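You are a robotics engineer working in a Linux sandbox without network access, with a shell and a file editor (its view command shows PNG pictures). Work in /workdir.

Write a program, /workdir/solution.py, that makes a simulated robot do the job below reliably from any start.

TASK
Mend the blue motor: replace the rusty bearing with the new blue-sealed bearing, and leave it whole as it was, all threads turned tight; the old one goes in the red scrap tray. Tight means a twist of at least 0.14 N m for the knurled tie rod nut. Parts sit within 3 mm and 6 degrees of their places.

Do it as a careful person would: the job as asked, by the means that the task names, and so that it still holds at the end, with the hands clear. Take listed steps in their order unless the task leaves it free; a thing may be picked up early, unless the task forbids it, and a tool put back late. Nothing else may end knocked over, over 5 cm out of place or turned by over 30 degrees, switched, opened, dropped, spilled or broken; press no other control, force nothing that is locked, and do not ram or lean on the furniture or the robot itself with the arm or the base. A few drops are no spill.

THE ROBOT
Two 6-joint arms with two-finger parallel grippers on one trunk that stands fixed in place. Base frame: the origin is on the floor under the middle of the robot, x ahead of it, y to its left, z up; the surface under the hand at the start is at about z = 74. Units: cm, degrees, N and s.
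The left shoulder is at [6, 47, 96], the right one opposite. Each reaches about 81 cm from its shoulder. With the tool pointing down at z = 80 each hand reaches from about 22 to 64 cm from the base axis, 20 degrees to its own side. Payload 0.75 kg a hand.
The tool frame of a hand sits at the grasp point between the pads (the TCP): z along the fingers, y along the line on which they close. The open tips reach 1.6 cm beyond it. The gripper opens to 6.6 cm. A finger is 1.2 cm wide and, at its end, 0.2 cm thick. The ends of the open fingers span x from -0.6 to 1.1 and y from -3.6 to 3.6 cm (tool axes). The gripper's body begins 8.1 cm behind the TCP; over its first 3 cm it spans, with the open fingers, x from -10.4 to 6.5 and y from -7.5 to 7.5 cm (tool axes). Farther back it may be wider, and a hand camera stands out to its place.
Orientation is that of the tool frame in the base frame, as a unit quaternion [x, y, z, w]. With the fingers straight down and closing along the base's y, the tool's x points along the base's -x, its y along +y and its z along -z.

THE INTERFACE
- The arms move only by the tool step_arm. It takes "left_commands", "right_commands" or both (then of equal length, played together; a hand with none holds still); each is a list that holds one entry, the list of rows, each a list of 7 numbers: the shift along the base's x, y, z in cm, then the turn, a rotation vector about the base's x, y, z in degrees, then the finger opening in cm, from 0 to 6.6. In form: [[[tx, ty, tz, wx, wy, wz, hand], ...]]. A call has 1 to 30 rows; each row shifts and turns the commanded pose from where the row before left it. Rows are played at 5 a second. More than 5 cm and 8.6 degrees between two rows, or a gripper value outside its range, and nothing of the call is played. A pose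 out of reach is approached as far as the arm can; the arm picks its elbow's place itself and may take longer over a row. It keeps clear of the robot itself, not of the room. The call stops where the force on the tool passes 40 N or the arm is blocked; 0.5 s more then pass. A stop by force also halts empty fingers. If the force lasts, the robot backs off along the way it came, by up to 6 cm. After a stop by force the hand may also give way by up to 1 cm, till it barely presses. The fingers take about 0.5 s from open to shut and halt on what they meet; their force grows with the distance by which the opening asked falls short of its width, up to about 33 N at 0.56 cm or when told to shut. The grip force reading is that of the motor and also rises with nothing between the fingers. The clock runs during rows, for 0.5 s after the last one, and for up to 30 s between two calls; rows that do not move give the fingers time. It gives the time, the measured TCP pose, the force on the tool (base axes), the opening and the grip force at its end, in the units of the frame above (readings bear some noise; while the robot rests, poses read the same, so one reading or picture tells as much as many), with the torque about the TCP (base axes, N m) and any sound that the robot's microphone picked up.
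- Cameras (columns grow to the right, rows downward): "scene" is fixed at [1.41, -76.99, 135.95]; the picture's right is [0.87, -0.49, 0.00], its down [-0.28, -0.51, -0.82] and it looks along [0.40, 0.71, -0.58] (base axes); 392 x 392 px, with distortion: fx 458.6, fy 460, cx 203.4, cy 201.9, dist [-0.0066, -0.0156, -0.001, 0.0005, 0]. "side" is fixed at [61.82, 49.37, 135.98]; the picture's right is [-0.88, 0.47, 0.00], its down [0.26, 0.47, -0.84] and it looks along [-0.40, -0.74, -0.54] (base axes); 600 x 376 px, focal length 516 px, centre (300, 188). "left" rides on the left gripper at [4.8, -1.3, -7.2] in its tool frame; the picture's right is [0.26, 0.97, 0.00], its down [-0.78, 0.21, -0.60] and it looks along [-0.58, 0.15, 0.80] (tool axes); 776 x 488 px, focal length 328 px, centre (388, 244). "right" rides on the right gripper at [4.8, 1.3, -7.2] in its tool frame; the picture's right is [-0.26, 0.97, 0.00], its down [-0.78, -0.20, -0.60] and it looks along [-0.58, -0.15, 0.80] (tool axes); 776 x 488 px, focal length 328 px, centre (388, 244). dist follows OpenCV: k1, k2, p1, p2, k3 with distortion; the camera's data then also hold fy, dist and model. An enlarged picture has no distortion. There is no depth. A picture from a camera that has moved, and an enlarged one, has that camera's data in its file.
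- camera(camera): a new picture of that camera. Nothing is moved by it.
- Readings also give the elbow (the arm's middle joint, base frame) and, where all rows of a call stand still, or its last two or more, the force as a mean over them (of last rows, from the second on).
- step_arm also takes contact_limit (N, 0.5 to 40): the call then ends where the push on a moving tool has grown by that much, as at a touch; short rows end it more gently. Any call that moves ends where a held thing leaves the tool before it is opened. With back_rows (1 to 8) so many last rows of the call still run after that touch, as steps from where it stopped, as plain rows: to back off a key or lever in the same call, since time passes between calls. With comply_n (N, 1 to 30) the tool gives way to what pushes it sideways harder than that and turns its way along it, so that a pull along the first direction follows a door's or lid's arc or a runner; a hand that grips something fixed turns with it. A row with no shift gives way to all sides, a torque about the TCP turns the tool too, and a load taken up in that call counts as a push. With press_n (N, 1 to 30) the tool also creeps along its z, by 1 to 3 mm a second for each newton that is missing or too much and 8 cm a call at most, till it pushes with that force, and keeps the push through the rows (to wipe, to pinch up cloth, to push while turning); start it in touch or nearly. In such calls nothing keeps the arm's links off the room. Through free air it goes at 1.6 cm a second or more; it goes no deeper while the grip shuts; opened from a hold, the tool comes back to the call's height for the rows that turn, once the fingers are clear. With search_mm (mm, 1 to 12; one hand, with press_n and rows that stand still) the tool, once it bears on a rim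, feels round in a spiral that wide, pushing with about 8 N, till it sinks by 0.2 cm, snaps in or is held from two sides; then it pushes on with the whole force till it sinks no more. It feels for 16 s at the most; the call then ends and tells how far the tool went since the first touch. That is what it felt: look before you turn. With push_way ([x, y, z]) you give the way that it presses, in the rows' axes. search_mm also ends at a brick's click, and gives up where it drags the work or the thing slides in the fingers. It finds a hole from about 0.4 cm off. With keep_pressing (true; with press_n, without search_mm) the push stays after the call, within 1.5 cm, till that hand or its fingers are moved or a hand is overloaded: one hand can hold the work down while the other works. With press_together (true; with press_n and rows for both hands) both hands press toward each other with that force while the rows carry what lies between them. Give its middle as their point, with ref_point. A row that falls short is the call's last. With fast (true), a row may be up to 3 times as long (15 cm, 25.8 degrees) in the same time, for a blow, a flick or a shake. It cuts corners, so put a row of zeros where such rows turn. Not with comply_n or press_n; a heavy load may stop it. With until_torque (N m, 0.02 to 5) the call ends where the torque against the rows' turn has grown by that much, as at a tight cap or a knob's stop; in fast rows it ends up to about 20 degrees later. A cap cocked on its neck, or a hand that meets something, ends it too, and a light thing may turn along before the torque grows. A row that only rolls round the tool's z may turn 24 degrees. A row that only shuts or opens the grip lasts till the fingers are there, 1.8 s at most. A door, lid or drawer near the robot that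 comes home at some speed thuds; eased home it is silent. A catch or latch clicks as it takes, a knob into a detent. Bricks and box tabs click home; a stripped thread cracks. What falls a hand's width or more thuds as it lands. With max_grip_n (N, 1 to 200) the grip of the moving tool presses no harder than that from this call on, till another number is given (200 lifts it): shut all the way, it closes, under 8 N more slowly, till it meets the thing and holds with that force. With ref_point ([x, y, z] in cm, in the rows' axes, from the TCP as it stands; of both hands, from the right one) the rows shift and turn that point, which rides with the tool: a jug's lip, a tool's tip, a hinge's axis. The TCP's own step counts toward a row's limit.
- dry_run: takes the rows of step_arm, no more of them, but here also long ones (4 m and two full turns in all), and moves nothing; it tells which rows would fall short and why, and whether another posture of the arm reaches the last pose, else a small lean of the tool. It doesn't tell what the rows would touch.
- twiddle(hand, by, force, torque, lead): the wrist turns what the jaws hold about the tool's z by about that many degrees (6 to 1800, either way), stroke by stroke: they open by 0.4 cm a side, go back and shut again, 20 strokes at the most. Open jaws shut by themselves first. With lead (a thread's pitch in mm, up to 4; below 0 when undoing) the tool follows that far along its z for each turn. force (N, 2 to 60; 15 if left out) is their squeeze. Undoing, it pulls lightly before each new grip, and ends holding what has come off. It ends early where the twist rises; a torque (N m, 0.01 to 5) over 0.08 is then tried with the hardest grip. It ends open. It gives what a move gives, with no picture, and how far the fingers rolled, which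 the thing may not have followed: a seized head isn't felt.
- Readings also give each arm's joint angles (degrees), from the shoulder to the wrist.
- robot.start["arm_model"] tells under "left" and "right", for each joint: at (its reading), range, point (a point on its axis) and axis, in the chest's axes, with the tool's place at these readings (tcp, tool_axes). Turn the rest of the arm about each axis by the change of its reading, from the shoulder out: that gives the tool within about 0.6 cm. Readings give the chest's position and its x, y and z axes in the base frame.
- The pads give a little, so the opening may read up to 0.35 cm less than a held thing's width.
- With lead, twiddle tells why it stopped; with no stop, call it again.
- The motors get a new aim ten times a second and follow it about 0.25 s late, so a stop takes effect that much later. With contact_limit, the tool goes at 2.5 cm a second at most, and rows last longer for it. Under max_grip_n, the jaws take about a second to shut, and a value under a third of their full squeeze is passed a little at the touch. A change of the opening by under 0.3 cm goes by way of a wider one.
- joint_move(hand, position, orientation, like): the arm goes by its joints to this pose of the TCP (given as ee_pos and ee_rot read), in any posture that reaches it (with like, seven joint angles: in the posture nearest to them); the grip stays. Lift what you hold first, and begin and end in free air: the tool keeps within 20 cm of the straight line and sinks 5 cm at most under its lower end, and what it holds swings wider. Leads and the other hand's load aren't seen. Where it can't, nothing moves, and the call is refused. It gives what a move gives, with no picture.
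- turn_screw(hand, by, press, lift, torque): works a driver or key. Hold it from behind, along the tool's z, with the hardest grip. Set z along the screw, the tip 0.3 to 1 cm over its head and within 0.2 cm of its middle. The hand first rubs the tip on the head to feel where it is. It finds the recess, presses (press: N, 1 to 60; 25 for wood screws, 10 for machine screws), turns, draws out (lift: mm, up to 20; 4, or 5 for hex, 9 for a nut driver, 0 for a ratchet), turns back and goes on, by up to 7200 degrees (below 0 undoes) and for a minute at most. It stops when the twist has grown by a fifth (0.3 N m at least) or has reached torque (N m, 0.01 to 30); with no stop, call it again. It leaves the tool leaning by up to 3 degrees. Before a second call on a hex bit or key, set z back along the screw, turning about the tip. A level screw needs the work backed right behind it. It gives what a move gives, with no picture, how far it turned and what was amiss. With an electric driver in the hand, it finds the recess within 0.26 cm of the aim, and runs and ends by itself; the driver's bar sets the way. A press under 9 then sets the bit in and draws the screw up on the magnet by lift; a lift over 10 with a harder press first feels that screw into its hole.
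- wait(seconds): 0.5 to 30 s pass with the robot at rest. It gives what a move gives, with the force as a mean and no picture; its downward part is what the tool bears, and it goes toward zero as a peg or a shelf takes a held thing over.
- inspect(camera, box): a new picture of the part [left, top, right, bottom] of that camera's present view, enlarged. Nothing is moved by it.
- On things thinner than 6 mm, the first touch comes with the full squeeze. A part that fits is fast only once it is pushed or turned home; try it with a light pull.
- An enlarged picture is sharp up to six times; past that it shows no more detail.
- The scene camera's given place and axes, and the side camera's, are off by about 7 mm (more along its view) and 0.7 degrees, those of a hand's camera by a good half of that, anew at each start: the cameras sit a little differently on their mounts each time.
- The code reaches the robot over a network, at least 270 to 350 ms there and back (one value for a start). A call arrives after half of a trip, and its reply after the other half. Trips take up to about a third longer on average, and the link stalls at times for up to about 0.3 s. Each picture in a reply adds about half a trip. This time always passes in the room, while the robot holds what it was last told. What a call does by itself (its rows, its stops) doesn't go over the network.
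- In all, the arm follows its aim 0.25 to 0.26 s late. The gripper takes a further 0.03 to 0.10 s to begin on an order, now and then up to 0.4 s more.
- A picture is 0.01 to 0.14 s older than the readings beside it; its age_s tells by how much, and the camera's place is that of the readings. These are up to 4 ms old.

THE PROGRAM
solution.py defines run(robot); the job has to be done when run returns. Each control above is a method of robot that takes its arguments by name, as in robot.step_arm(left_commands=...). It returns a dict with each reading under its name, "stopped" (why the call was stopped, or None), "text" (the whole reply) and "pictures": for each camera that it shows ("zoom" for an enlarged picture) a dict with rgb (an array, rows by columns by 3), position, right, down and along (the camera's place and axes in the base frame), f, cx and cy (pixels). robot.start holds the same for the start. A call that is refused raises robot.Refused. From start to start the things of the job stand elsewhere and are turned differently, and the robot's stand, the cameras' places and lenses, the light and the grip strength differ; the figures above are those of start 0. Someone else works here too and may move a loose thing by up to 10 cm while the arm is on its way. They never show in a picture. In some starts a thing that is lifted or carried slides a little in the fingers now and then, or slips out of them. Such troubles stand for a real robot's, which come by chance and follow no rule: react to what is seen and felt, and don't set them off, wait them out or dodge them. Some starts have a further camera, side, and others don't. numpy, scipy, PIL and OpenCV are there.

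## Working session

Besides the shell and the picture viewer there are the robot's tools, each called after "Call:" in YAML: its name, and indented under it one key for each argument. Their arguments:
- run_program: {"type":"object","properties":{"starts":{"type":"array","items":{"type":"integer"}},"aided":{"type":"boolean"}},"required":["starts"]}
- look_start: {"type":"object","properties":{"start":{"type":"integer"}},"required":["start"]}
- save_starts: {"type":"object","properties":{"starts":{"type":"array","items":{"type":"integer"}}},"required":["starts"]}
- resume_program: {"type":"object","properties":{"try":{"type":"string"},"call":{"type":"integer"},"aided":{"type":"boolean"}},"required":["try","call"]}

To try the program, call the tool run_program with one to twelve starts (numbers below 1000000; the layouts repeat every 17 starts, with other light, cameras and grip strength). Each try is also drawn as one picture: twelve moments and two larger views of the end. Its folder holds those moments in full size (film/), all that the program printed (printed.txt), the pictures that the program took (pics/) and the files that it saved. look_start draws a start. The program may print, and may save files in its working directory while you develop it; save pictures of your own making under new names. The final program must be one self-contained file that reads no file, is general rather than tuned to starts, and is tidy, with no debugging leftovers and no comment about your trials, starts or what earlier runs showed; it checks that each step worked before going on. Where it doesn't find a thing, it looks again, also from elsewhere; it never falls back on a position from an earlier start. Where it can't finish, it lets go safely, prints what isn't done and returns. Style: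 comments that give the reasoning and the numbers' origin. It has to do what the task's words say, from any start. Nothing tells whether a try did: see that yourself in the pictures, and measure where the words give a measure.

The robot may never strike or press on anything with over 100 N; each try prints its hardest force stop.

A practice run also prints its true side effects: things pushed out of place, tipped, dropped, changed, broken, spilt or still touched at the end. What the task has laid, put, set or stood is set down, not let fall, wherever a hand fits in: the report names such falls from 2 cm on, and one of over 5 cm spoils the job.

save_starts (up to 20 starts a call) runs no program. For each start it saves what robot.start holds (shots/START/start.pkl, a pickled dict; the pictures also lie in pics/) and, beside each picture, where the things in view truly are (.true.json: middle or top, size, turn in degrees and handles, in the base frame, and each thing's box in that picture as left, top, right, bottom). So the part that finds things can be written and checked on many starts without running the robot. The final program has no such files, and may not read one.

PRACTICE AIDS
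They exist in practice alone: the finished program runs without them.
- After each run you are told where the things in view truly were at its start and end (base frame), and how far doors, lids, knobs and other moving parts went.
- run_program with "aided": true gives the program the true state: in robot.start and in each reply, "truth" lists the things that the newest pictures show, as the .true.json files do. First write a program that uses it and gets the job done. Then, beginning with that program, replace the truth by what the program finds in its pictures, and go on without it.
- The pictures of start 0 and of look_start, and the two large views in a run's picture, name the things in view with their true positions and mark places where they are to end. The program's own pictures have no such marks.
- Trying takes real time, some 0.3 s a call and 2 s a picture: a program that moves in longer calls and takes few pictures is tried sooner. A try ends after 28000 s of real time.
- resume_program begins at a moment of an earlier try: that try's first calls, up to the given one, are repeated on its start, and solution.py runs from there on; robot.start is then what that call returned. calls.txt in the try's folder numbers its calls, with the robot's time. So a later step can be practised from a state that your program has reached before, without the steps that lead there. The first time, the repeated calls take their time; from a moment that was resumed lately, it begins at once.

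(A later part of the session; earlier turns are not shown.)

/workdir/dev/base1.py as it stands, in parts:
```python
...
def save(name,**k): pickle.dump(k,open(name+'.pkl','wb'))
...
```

View /workdir/pics/o.png

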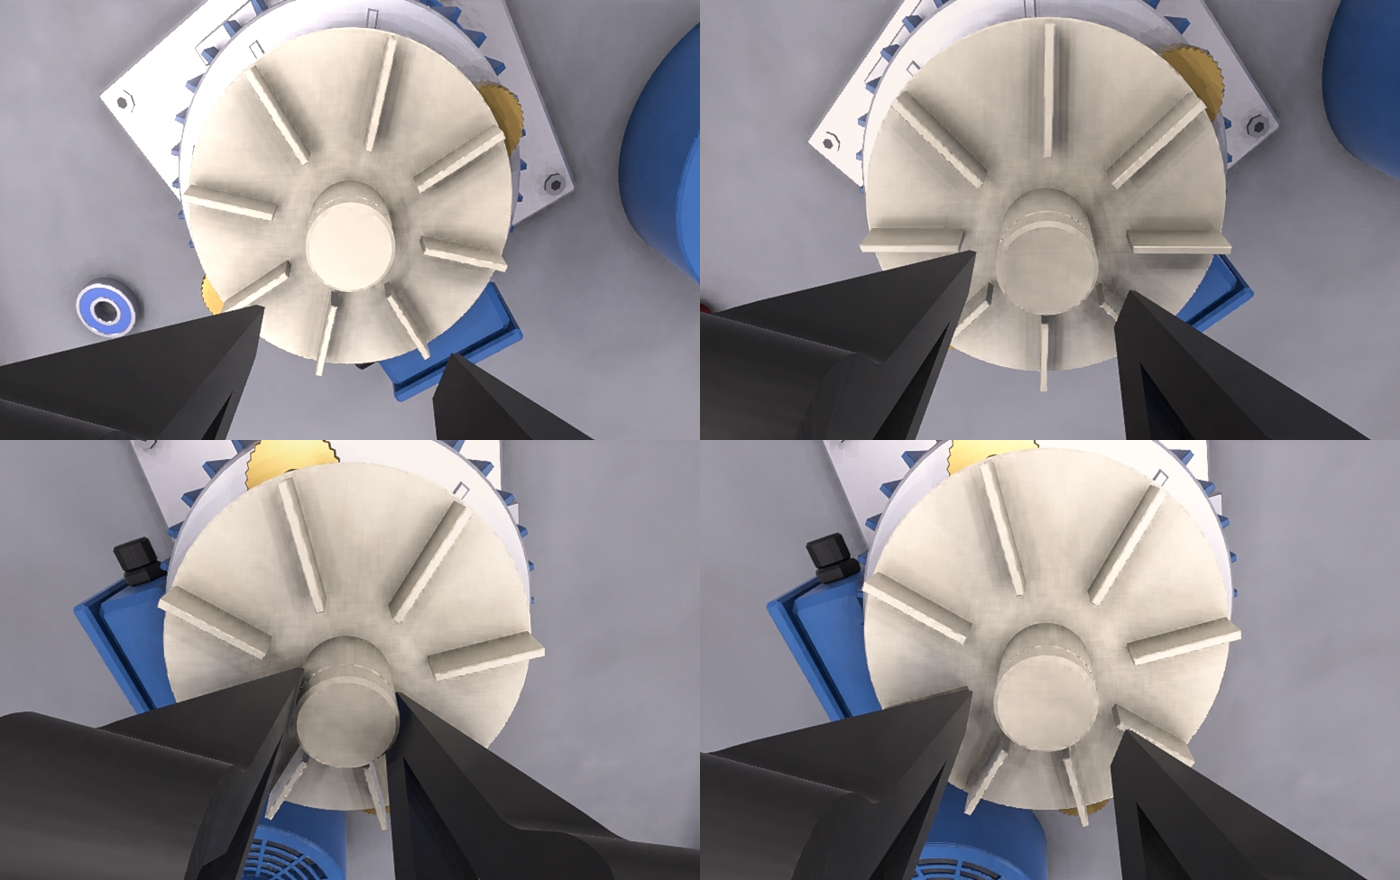

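Call:
run_program:
  starts: [227,228,229,230,231,232,233,234,235,236,237,238]
  aided: false

```text
start 227: the program ran to its end; ended at 1039 s after 509 calls; force stops 0; side effects: none; picture: runs/044_start227/film.png
truly, at the start (base frame, cm): blue-sealed bearing middle [34.1, -11.3, 74.5], turned 104.0 degrees; knurled tie rod nut middle [42.0, 14.5, 85.6], turned -90.0 degrees; cream fan middle [42.0, 10.0, 88.3], turned -90.0 degrees; blue fan cowl middle [42.0, 10.0, 87.5], turned -90.0 degrees; scrap top [40.6, -24.7, 74.4], turned -94.0 degrees; red scrap tray middle [40.6, -24.7, 75.5], turned -94.0 degrees; leaflet middle [63.4, -10.4, 87.3], turned -87.0 degrees
truly, at the end (base frame, cm): blue-sealed bearing middle [42.0, 10.0, 84.9], turned 120.0 degrees; end shield middle [42.0, 10.0, 85.0], turned -90.0 degrees; knurled tie rod nut middle [42.0, 14.5, 85.6], turned -57.0 degrees; cream fan middle [42.0, 10.0, 88.3], turned -90.0 degrees; blue fan cowl middle [42.0, 10.0, 87.5], turned -90.0 degrees; rusty bearing middle [40.7, -24.5, 74.9], turned 156.0 degrees; scrap top [40.8, -24.1, 74.4], turned -94.0 degrees; red scrap tray middle [40.8, -24.1, 75.5], turned -94.0 degrees
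Trying to remove the end shield: the left arm was stopped: stopped in row 12 (left hand): the held thing left the tool; the commanded pose is now the measured one
The motor is mended.

start 228: the program ran to its end; ended at 948 s after 465 calls; force stops 0; side effects: none; picture: runs/044_start228/film.png
truly, at the start (base frame, cm): blue-sealed bearing middle [44.3, -5.2, 74.5], turned 143.0 degrees; end shield middle [37.0, 10.0, 85.0], turned -90.0 degrees; knurled tie rod nut middle [37.0, 5.5, 85.6], turned -90.0 degrees; cream fan middle [37.0, 10.0, 88.3], turned -90.0 degrees; blue fan cowl middle [37.0, 10.0, 87.5], turned -90.0 degrees; scrap top [39.4, -21.9, 74.4], turned -124.0 degrees; red scrap tray middle [39.4, -21.9, 75.5], turned -124.0 degrees; leaflet middle [62.5, -17.4, 87.3], turned -98.0 degrees
truly, at the end (base frame, cm): blue-sealed bearing middle [37.0, 10.0, 84.9], turned 163.0 degrees; end shield middle [37.0, 10.0, 85.0], turned -90.0 degrees; knurled tie rod nut middle [37.0, 14.5, 85.6], turned -49.0 degrees; knurled tie rod nut middle [37.0, 5.5, 85.6], turned -47.0 degrees; cream fan middle [37.0, 10.0, 88.3], turned -90.0 degrees; blue fan cowl middle [37.0, 10.0, 87.5], turned -90.0 degrees; rusty bearing middle [40.3, -21.3, 74.9], turned 175.0 degrees; scrap top [39.5, -21.8, 74.4], turned -124.0 degrees; red scrap tray middle [39.5, -21.8, 75.5], turned -124.0 degrees; leaflet middle [62.5, -17.4, 87.3], turned -98.0 degrees
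The motor is mended.

start 229: the program ran to its end; ended at 998 s after 477 calls; force stops 0; side effects: none; picture: runs/044_start229/film.png
truly, at the start (base frame, cm): blue-sealed bearing middle [24.7, 2.3, 74.5], turned 5.0 degrees; end shield middle [37.0, 10.0, 85.0], turned -90.0 degrees; knurled tie rod nut middle [37.0, 5.5, 85.6], turned -90.0 degrees; cream fan middle [37.0, 10.0, 88.3], turned -90.0 degrees; blue fan cowl middle [37.0, 10.0, 87.5], turned -90.0 degrees; scrap top [33.6, -11.6, 74.4], turned 55.0 degrees; red scrap tray middle [33.6, -11.6, 75.5], turned 55.0 degrees; leaflet middle [62.5, -22.9, 87.3], turned -101.0 degrees
truly, at the end (base frame, cm): blue-sealed bearing middle [37.0, 10.0, 84.9], turned 143.0 degrees; end shield middle [37.0, 10.0, 85.0], turned -90.0 degrees; knurled tie rod nut middle [37.0, 14.5, 85.6], turned -63.0 degrees; cream fan middle [37.0, 10.0, 88.3], turned -90.0 degrees; blue fan cowl middle [37.0, 10.0, 87.5], turned -90.0 degrees; rusty bearing middle [33.5, -11.7, 74.9], turned -88.0 degrees; scrap top [33.6, -11.6, 74.4], turned 55.0 degrees; red scrap tray middle [33.6, -11.6, 75.5], turned 55.0 degrees; leaflet middle [62.5, -22.9, 87.3], turned -101.0 degrees
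The motor is mended.

start 230: the program ran to its end; ended at 1112 s after 535 calls; force stops 0; side effects: none; picture: runs/044_start230/film.png
truly, at the start (base frame, cm): blue-sealed bearing middle [43.5, -6.8, 74.5], turned 105.0 degrees; cream fan middle [47.0, 10.0, 88.3], turned -90.0 degrees; blue fan cowl middle [47.0, 10.0, 87.5], turned -90.0 degrees; scrap top [31.6, -17.0, 74.4], turned -102.0 degrees; red scrap tray middle [31.6, -17.0, 75.5], turned -102.0 degrees
truly, at the end (base frame, cm): blue-sealed bearing middle [47.0, 10.0, 84.9], turned 149.0 degrees; end shield middle [46.9, 10.1, 85.0], turned -90.0 degrees; knurled tie rod nut middle [47.0, 14.5, 85.6], turned -49.0 degrees; knurled tie rod nut middle [47.0, 5.5, 85.6], turned -3.0 degrees; cream fan middle [47.0, 10.0, 88.3], turned -90.0 degrees; blue fan cowl middle [47.0, 10.0, 87.5], turned -90.0 degrees; rusty bearing middle [31.9, -17.2, 74.9], turned -170.0 degrees; scrap top [31.6, -17.0, 74.4], turned -102.0 degrees; red scrap tray middle [31.6, -17.0, 75.5], turned -102.0 degrees
The motor is mended.

start 231: the program ran to its end; ended at 1078 s after 524 calls; force stops 0; side effects: none; picture: runs/044_start231/film.png
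truly, at the start (base frame, cm): blue-sealed bearing middle [29.2, 12.2, 74.5], turned -115.0 degrees; cream fan middle [42.0, 5.0, 88.3], turned -90.0 degrees; blue fan cowl middle [42.0, 5.0, 87.5], turned -90.0 degrees; scrap top [36.8, -26.5, 74.4], turned -123.0 degrees; red scrap tray middle [36.8, -26.5, 75.5], turned -123.0 degrees
truly, at the end (base frame, cm): blue-sealed bearing middle [42.0, 5.0, 84.9], turned -84.0 degrees; end shield middle [42.0, 5.0, 85.0], turned -90.0 degrees; knurled tie rod nut middle [42.0, 9.5, 85.6], turned -47.0 degrees; knurled tie rod nut middle [42.0, 0.5, 85.6], turned -50.0 degrees; cream fan middle [42.0, 5.0, 88.3], turned -90.0 degrees; blue fan cowl middle [42.0, 5.0, 87.5], turned -90.0 degrees; rusty bearing middle [36.6, -26.0, 74.9], turned -178.0 degrees; scrap top [36.9, -26.4, 74.4], turned -123.0 degrees; red scrap tray middle [36.9, -26.4, 75.5], turned -123.0 degrees
The motor is mended.

start 232: the program ran to its end; ended at 1018 s after 488 calls; force stops 0; side effects: none; picture: runs/044_start232/film.png
truly, at the start (base frame, cm): blue-sealed bearing middle [25.2, 0.2, 74.5], turned -40.0 degrees; end shield middle [42.0, 10.0, 85.0], turned -90.0 degrees; cream fan middle [42.0, 10.0, 88.3], turned -90.0 degrees; blue fan cowl middle [42.0, 10.0, 87.5], turned -90.0 degrees; scrap top [34.5, -13.2, 74.4], turned 58.0 degrees; red scrap tray middle [34.5, -13.2, 75.5], turned 58.0 degrees
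truly, at the end (base frame, cm): blue-sealed bearing middle [42.0, 10.0, 84.9], turned 81.0 degrees; end shield middle [42.0, 10.0, 85.0], turned -90.0 degrees; knurled tie rod nut middle [42.0, 14.5, 85.6], turned -60.0 degrees; knurled tie rod nut middle [42.0, 5.5, 85.6], turned -57.0 degrees; cream fan middle [42.0, 10.0, 88.3], turned -90.0 degrees; blue fan cowl middle [42.0, 10.0, 87.5], turned -90.0 degrees; rusty bearing middle [35.4, -13.3, 74.9], turned 119.0 degrees; scrap top [34.5, -13.1, 74.4], turned 58.0 degrees; red scrap tray middle [34.5, -13.1, 75.5], turned 58.0 degrees; leaflet middle [64.2, -24.6, 87.3], turned -108.0 degrees
The motor is mended.

start 233: the program ran to its end; ended at 1110 s after 548 calls; force stops 0; side effects: none; picture: runs/044_start233/film.png
truly, at the start (base frame, cm): blue-sealed bearing middle [57.5, 11.8, 74.5], turned 58.0 degrees; cream fan middle [42.0, 5.0, 88.3], turned -90.0 degrees; blue fan cowl middle [42.0, 5.0, 87.5], turned -90.0 degrees; scrap top [32.0, -25.2, 74.4], turned -99.0 degrees; red scrap tray middle [32.0, -25.2, 75.5], turned -99.0 degrees
truly, at the end (base frame, cm): blue-sealed bearing middle [42.0, 5.0, 84.9], turned 71.0 degrees; end shield middle [42.1, 5.0, 85.0], turned -90.0 degrees; knurled tie rod nut middle [42.0, 9.5, 85.6], turned 23.0 degrees; knurled tie rod nut middle [42.0, 0.5, 85.6], turned -55.0 degrees; cream fan middle [42.0, 5.0, 88.3], turned -91.0 degrees; blue fan cowl middle [42.0, 5.0, 87.5], turned -91.0 degrees; rusty bearing middle [32.0, -25.2, 74.9], turned -162.0 degrees; scrap top [32.2, -25.0, 74.4], turned -99.0 degrees; red scrap tray middle [32.2, -25.0, 75.5], turned -99.0 degrees
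The motor is mended.

start 234: the program ran to its end; ended at 1000 s after 485 calls; force stops 0; side effects: none; picture: runs/044_start234/film.png
truly, at the start (base frame, cm): blue-sealed bearing middle [46.0, 2.0, 74.5], turned -57.0 degrees; cream fan middle [42.0, 15.0, 88.3], turned -90.0 degrees; blue fan cowl middle [42.0, 15.0, 87.5], turned -90.0 degrees; scrap top [36.8, -9.5, 74.4], turned 22.0 degrees; red scrap tray middle [36.8, -9.5, 75.5], turned 22.0 degrees; leaflet middle [62.1, -20.3, 87.3], turned -83.0 degrees
truly, at the end (base frame, cm): blue-sealed bearing middle [42.0, 15.0, 84.9], turned -10.0 degrees; end shield middle [42.0, 15.0, 85.0], turned -90.0 degrees; knurled tie rod nut middle [42.0, 19.5, 85.6], turned -53.0 degrees; cream fan middle [42.0, 15.0, 88.3], turned -90.0 degrees; blue fan cowl middle [42.0, 15.0, 87.5], turned -90.0 degrees; rusty bearing middle [36.3, -8.9, 74.9], turned -111.0 degrees; scrap top [36.8, -9.5, 74.4], turned 22.0 degrees; red scrap tray middle [36.8, -9.5, 75.5], turned 22.0 degrees; leaflet middle [62.1, -20.3, 87.3], turned -83.0 degrees
The motor is mended.

start 235: the program ran to its end; ended at 982 s after 471 calls; force stops 0; side effects: none; picture: runs/044_start235/film.png
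truly, at the start (base frame, cm): blue-sealed bearing middle [24.0, 21.1, 74.5], turned -1.0 degrees; end shield middle [37.0, 15.0, 85.0], turned -90.0 degrees; knurled tie rod nut middle [37.0, 10.5, 85.6], turned -90.0 degrees; cream fan middle [37.0, 15.0, 88.3], turned -90.0 degrees; blue fan cowl middle [37.0, 15.0, 87.5], turned -90.0 degrees; scrap top [33.1, -8.4, 74.4], turned 162.0 degrees; red scrap tray middle [33.1, -8.4, 75.5], turned 162.0 degrees; leaflet middle [64.2, -11.3, 87.3], turned -75.0 degrees
truly, at the end (base frame, cm): blue-sealed bearing middle [37.0, 15.0, 84.9], turned 138.0 degrees; end shield middle [37.0, 15.0, 85.0], turned -90.0 degrees; knurled tie rod nut middle [37.0, 19.5, 85.6], turned -44.0 degrees; cream fan middle [37.0, 15.0, 88.3], turned -90.0 degrees; blue fan cowl middle [37.0, 15.0, 87.5], turned -90.0 degrees; rusty bearing middle [33.6, -9.1, 74.9], turned -128.0 degrees; scrap top [33.1, -8.4, 74.4], turned 162.0 degrees; red scrap tray middle [33.1, -8.4, 75.5], turned 162.0 degrees
The motor is mended.

start 236: the program ran to its end; ended at 999 s after 480 calls; force stops 0; side effects: none; picture: runs/044_start236/film.png
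truly, at the start (base frame, cm): blue-sealed bearing middle [27.5, -11.4, 74.5], turned 151.0 degrees; end shield middle [37.0, 5.0, 85.0], turned -90.0 degrees; cream fan middle [37.0, 5.0, 88.3], turned -90.0 degrees; blue fan cowl middle [37.0, 5.0, 87.5], turned -90.0 degrees; scrap top [38.7, -13.5, 74.4], turned 82.0 degrees; red scrap tray middle [38.7, -13.5, 75.5], turned 82.0 degrees
truly, at the end (base frame, cm): blue-sealed bearing middle [37.0, 5.0, 84.9], turned 78.0 degrees; end shield middle [37.0, 5.0, 85.0], turned -90.0 degrees; knurled tie rod nut middle [37.0, 9.5, 85.6], turned -37.0 degrees; knurled tie rod nut middle [37.0, 0.5, 85.6], turned -60.0 degrees; cream fan middle [37.0, 5.0, 88.3], turned -90.0 degrees; blue fan cowl middle [37.0, 5.0, 87.5], turned -90.0 degrees; rusty bearing middle [38.7, -13.2, 74.9], turned -154.0 degrees; scrap top [38.8, -13.5, 74.4], turned 82.0 degrees; red scrap tray middle [38.8, -13.5, 75.5], turned 82.0 degrees; leaflet middle [64.3, -27.1, 87.3], turned -73.0 degrees
The motor is mended.

start 237: the program ran to its end; ended at 1007 s after 494 calls; force stops 0; side effects: none; picture: runs/044_start237/film.png
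truly, at the start (base frame, cm): blue-sealed bearing middle [41.0, -4.0, 74.5], turned 106.0 degrees; cream fan middle [47.0, 10.0, 88.3], turned -90.0 degrees; blue fan cowl middle [47.0, 10.0, 87.5], turned -90.0 degrees; scrap top [41.3, -16.7, 74.4], turned 167.0 degrees; red scrap tray middle [41.3, -16.7, 75.5], turned 167.0 degrees; leaflet middle [66.4, -21.2, 87.3], turned -82.0 degrees
truly, at the end (base frame, cm): blue-sealed bearing middle [47.0, 10.0, 84.9], turned 72.0 degrees; end shield middle [47.0, 10.0, 85.0], turned -90.0 degrees; knurled tie rod nut middle [47.0, 14.5, 85.6], turned -19.0 degrees; knurled tie rod nut middle [47.0, 5.5, 85.6], turned -86.0 degrees; cream fan middle [47.0, 10.0, 88.3], turned -90.0 degrees; blue fan cowl middle [47.0, 10.0, 87.5], turned -90.0 degrees; rusty bearing middle [41.3, -16.6, 74.9], turned -80.0 degrees; scrap top [41.4, -16.6, 74.4], turned 167.0 degrees; red scrap tray middle [41.4, -16.6, 75.5], turned 167.0 degrees
The motor is mended.

start 238: the program ran to its end; ended at 988 s after 487 calls; force stops 0; side effects: none; picture: runs/044_start238/film.png
truly, at the start (base frame, cm): blue-sealed bearing middle [46.6, -11.8, 74.5], turned -38.0 degrees; end shield middle [37.0, 0.0, 85.0], turned -90.0 degrees; knurled tie rod nut middle [37.0, 4.5, 85.6], turned -90.0 degrees; cream fan middle [37.0, 0.0, 88.3], turned -90.0 degrees; blue fan cowl middle [37.0, 0.0, 87.5], turned -90.0 degrees; scrap top [32.5, -24.0, 74.4], turned 73.0 degrees; red scrap tray middle [32.5, -24.0, 75.5], turned 73.0 degrees; leaflet middle [64.3, -22.3, 87.3], turned -95.0 degrees
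truly, at the end (base frame, cm): blue-sealed bearing middle [37.0, 0.0, 84.9], turned -5.0 degrees; end shield middle [37.0, 0.0, 85.0], turned -90.0 degrees; knurled tie rod nut middle [37.0, 4.5, 85.6], turned -58.0 degrees; knurled tie rod nut middle [37.0, -4.5, 85.6], turned -83.0 degrees; cream fan middle [37.0, 0.0, 88.3], turned -90.0 degrees; blue fan cowl middle [37.0, 0.0, 87.5], turned -90.0 degrees; rusty bearing middle [32.7, -23.8, 74.9], turned -171.0 degrees; scrap top [32.7, -23.9, 74.4], turned 73.0 degrees; red scrap tray middle [32.7, -23.9, 75.5], turned 73.0 degrees; leaflet middle [64.3, -22.3, 87.3], turned -95.0 degrees
The motor is mended.
```

```bash
cd /workdir && cmp solution.py runs/044_start238/solution.py && cmp solution.py runs/043_start215/solution.py && echo same; grep -c "open(\|exec(\|pickle\|truth" solution.py; grep -l "left the" runs/04[34]_start*/printed.txt; python3 - <<'E'
from PIL import Image,ImageDraw
import glob,re
S=[('043',217),('043',218),('043',224),('044',227),('044',229),('044',234),('044',235)]
W=Image.new('RGB',(388*4,244*4))
for i,(r,s) in enumerate(S):
    z=sorted(glob.glob(f'runs/{r}_start{s}/pics/*.png'));z=[f for f in z if 'zoom' in f]
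    n=[int(f.split('/')[-1][:3]) for f in z]
    after=[k for k in range(1,len(n)) if n[k]-n[k-1]>38][-2:]   # first picture after each long run of screwing
    for j,k in enumerate(after):
        im=Image.open(z[k]).convert('RGB').resize((388,244));ImageDraw.Draw(im).text((4,4),f'{s} pic {n[k]}',fill=(255,0,0))
        m=2*i+j;W.paste(im,(388*(m%4),244*(m//4)))
W.save('pics/o.png')
E
```

```text
same
0
runs/043_start217/printed.txt
runs/043_start218/printed.txt
runs/043_start220/printed.txt
runs/043_start222/printed.txt
runs/043_start223/printed.txt
runs/044_start227/printed.txt
```

View /workdir/pics/o.png

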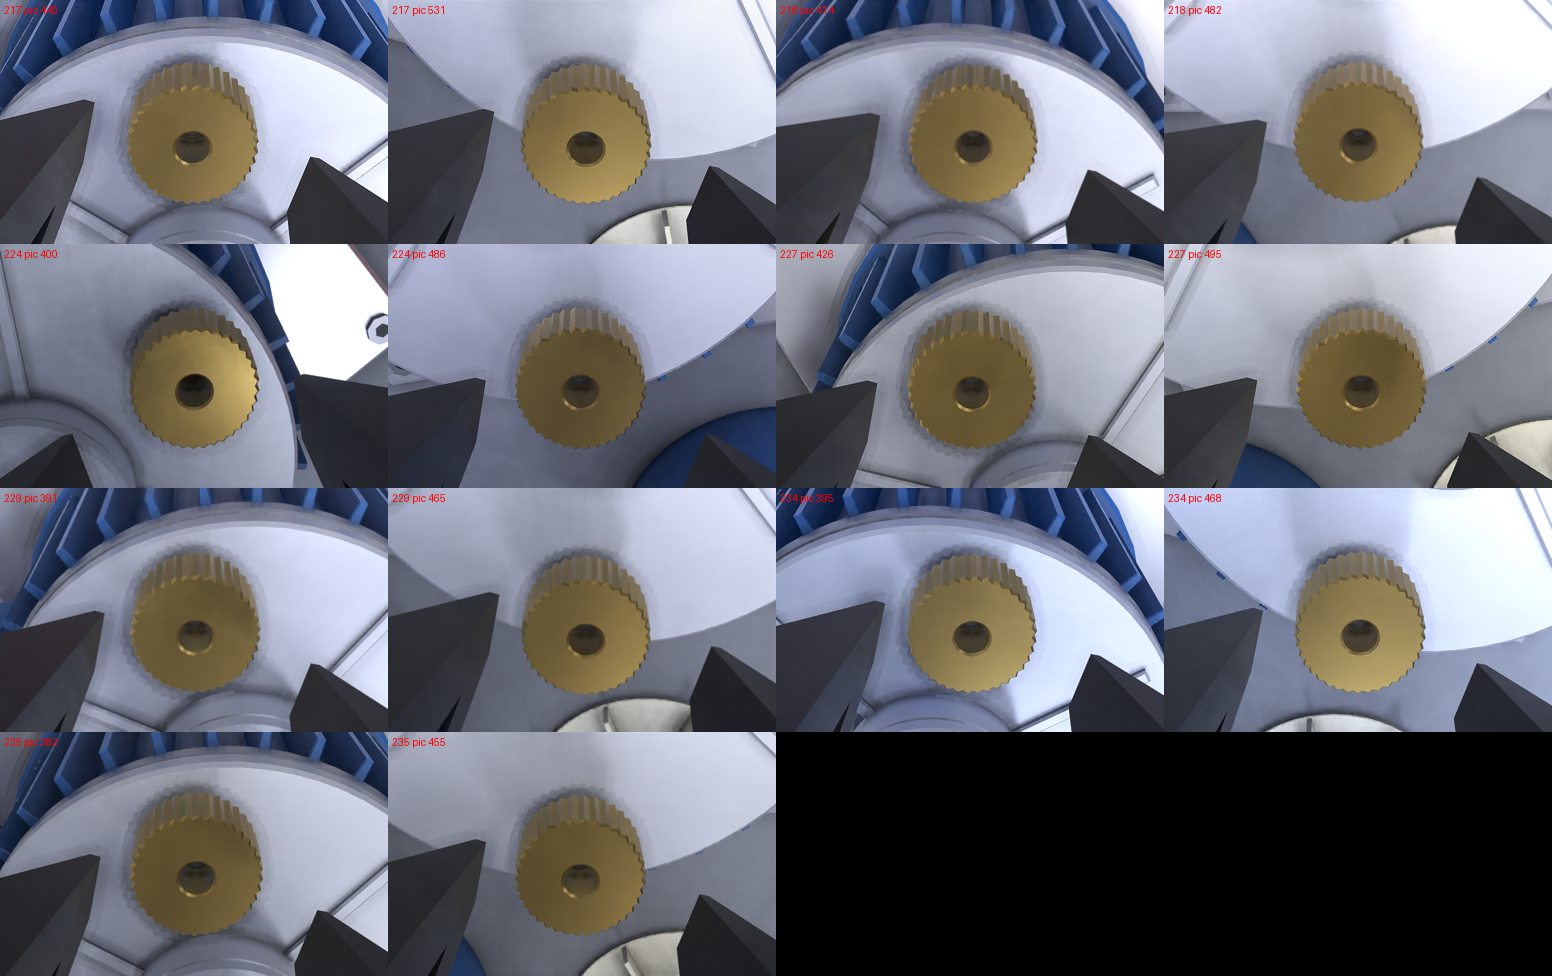

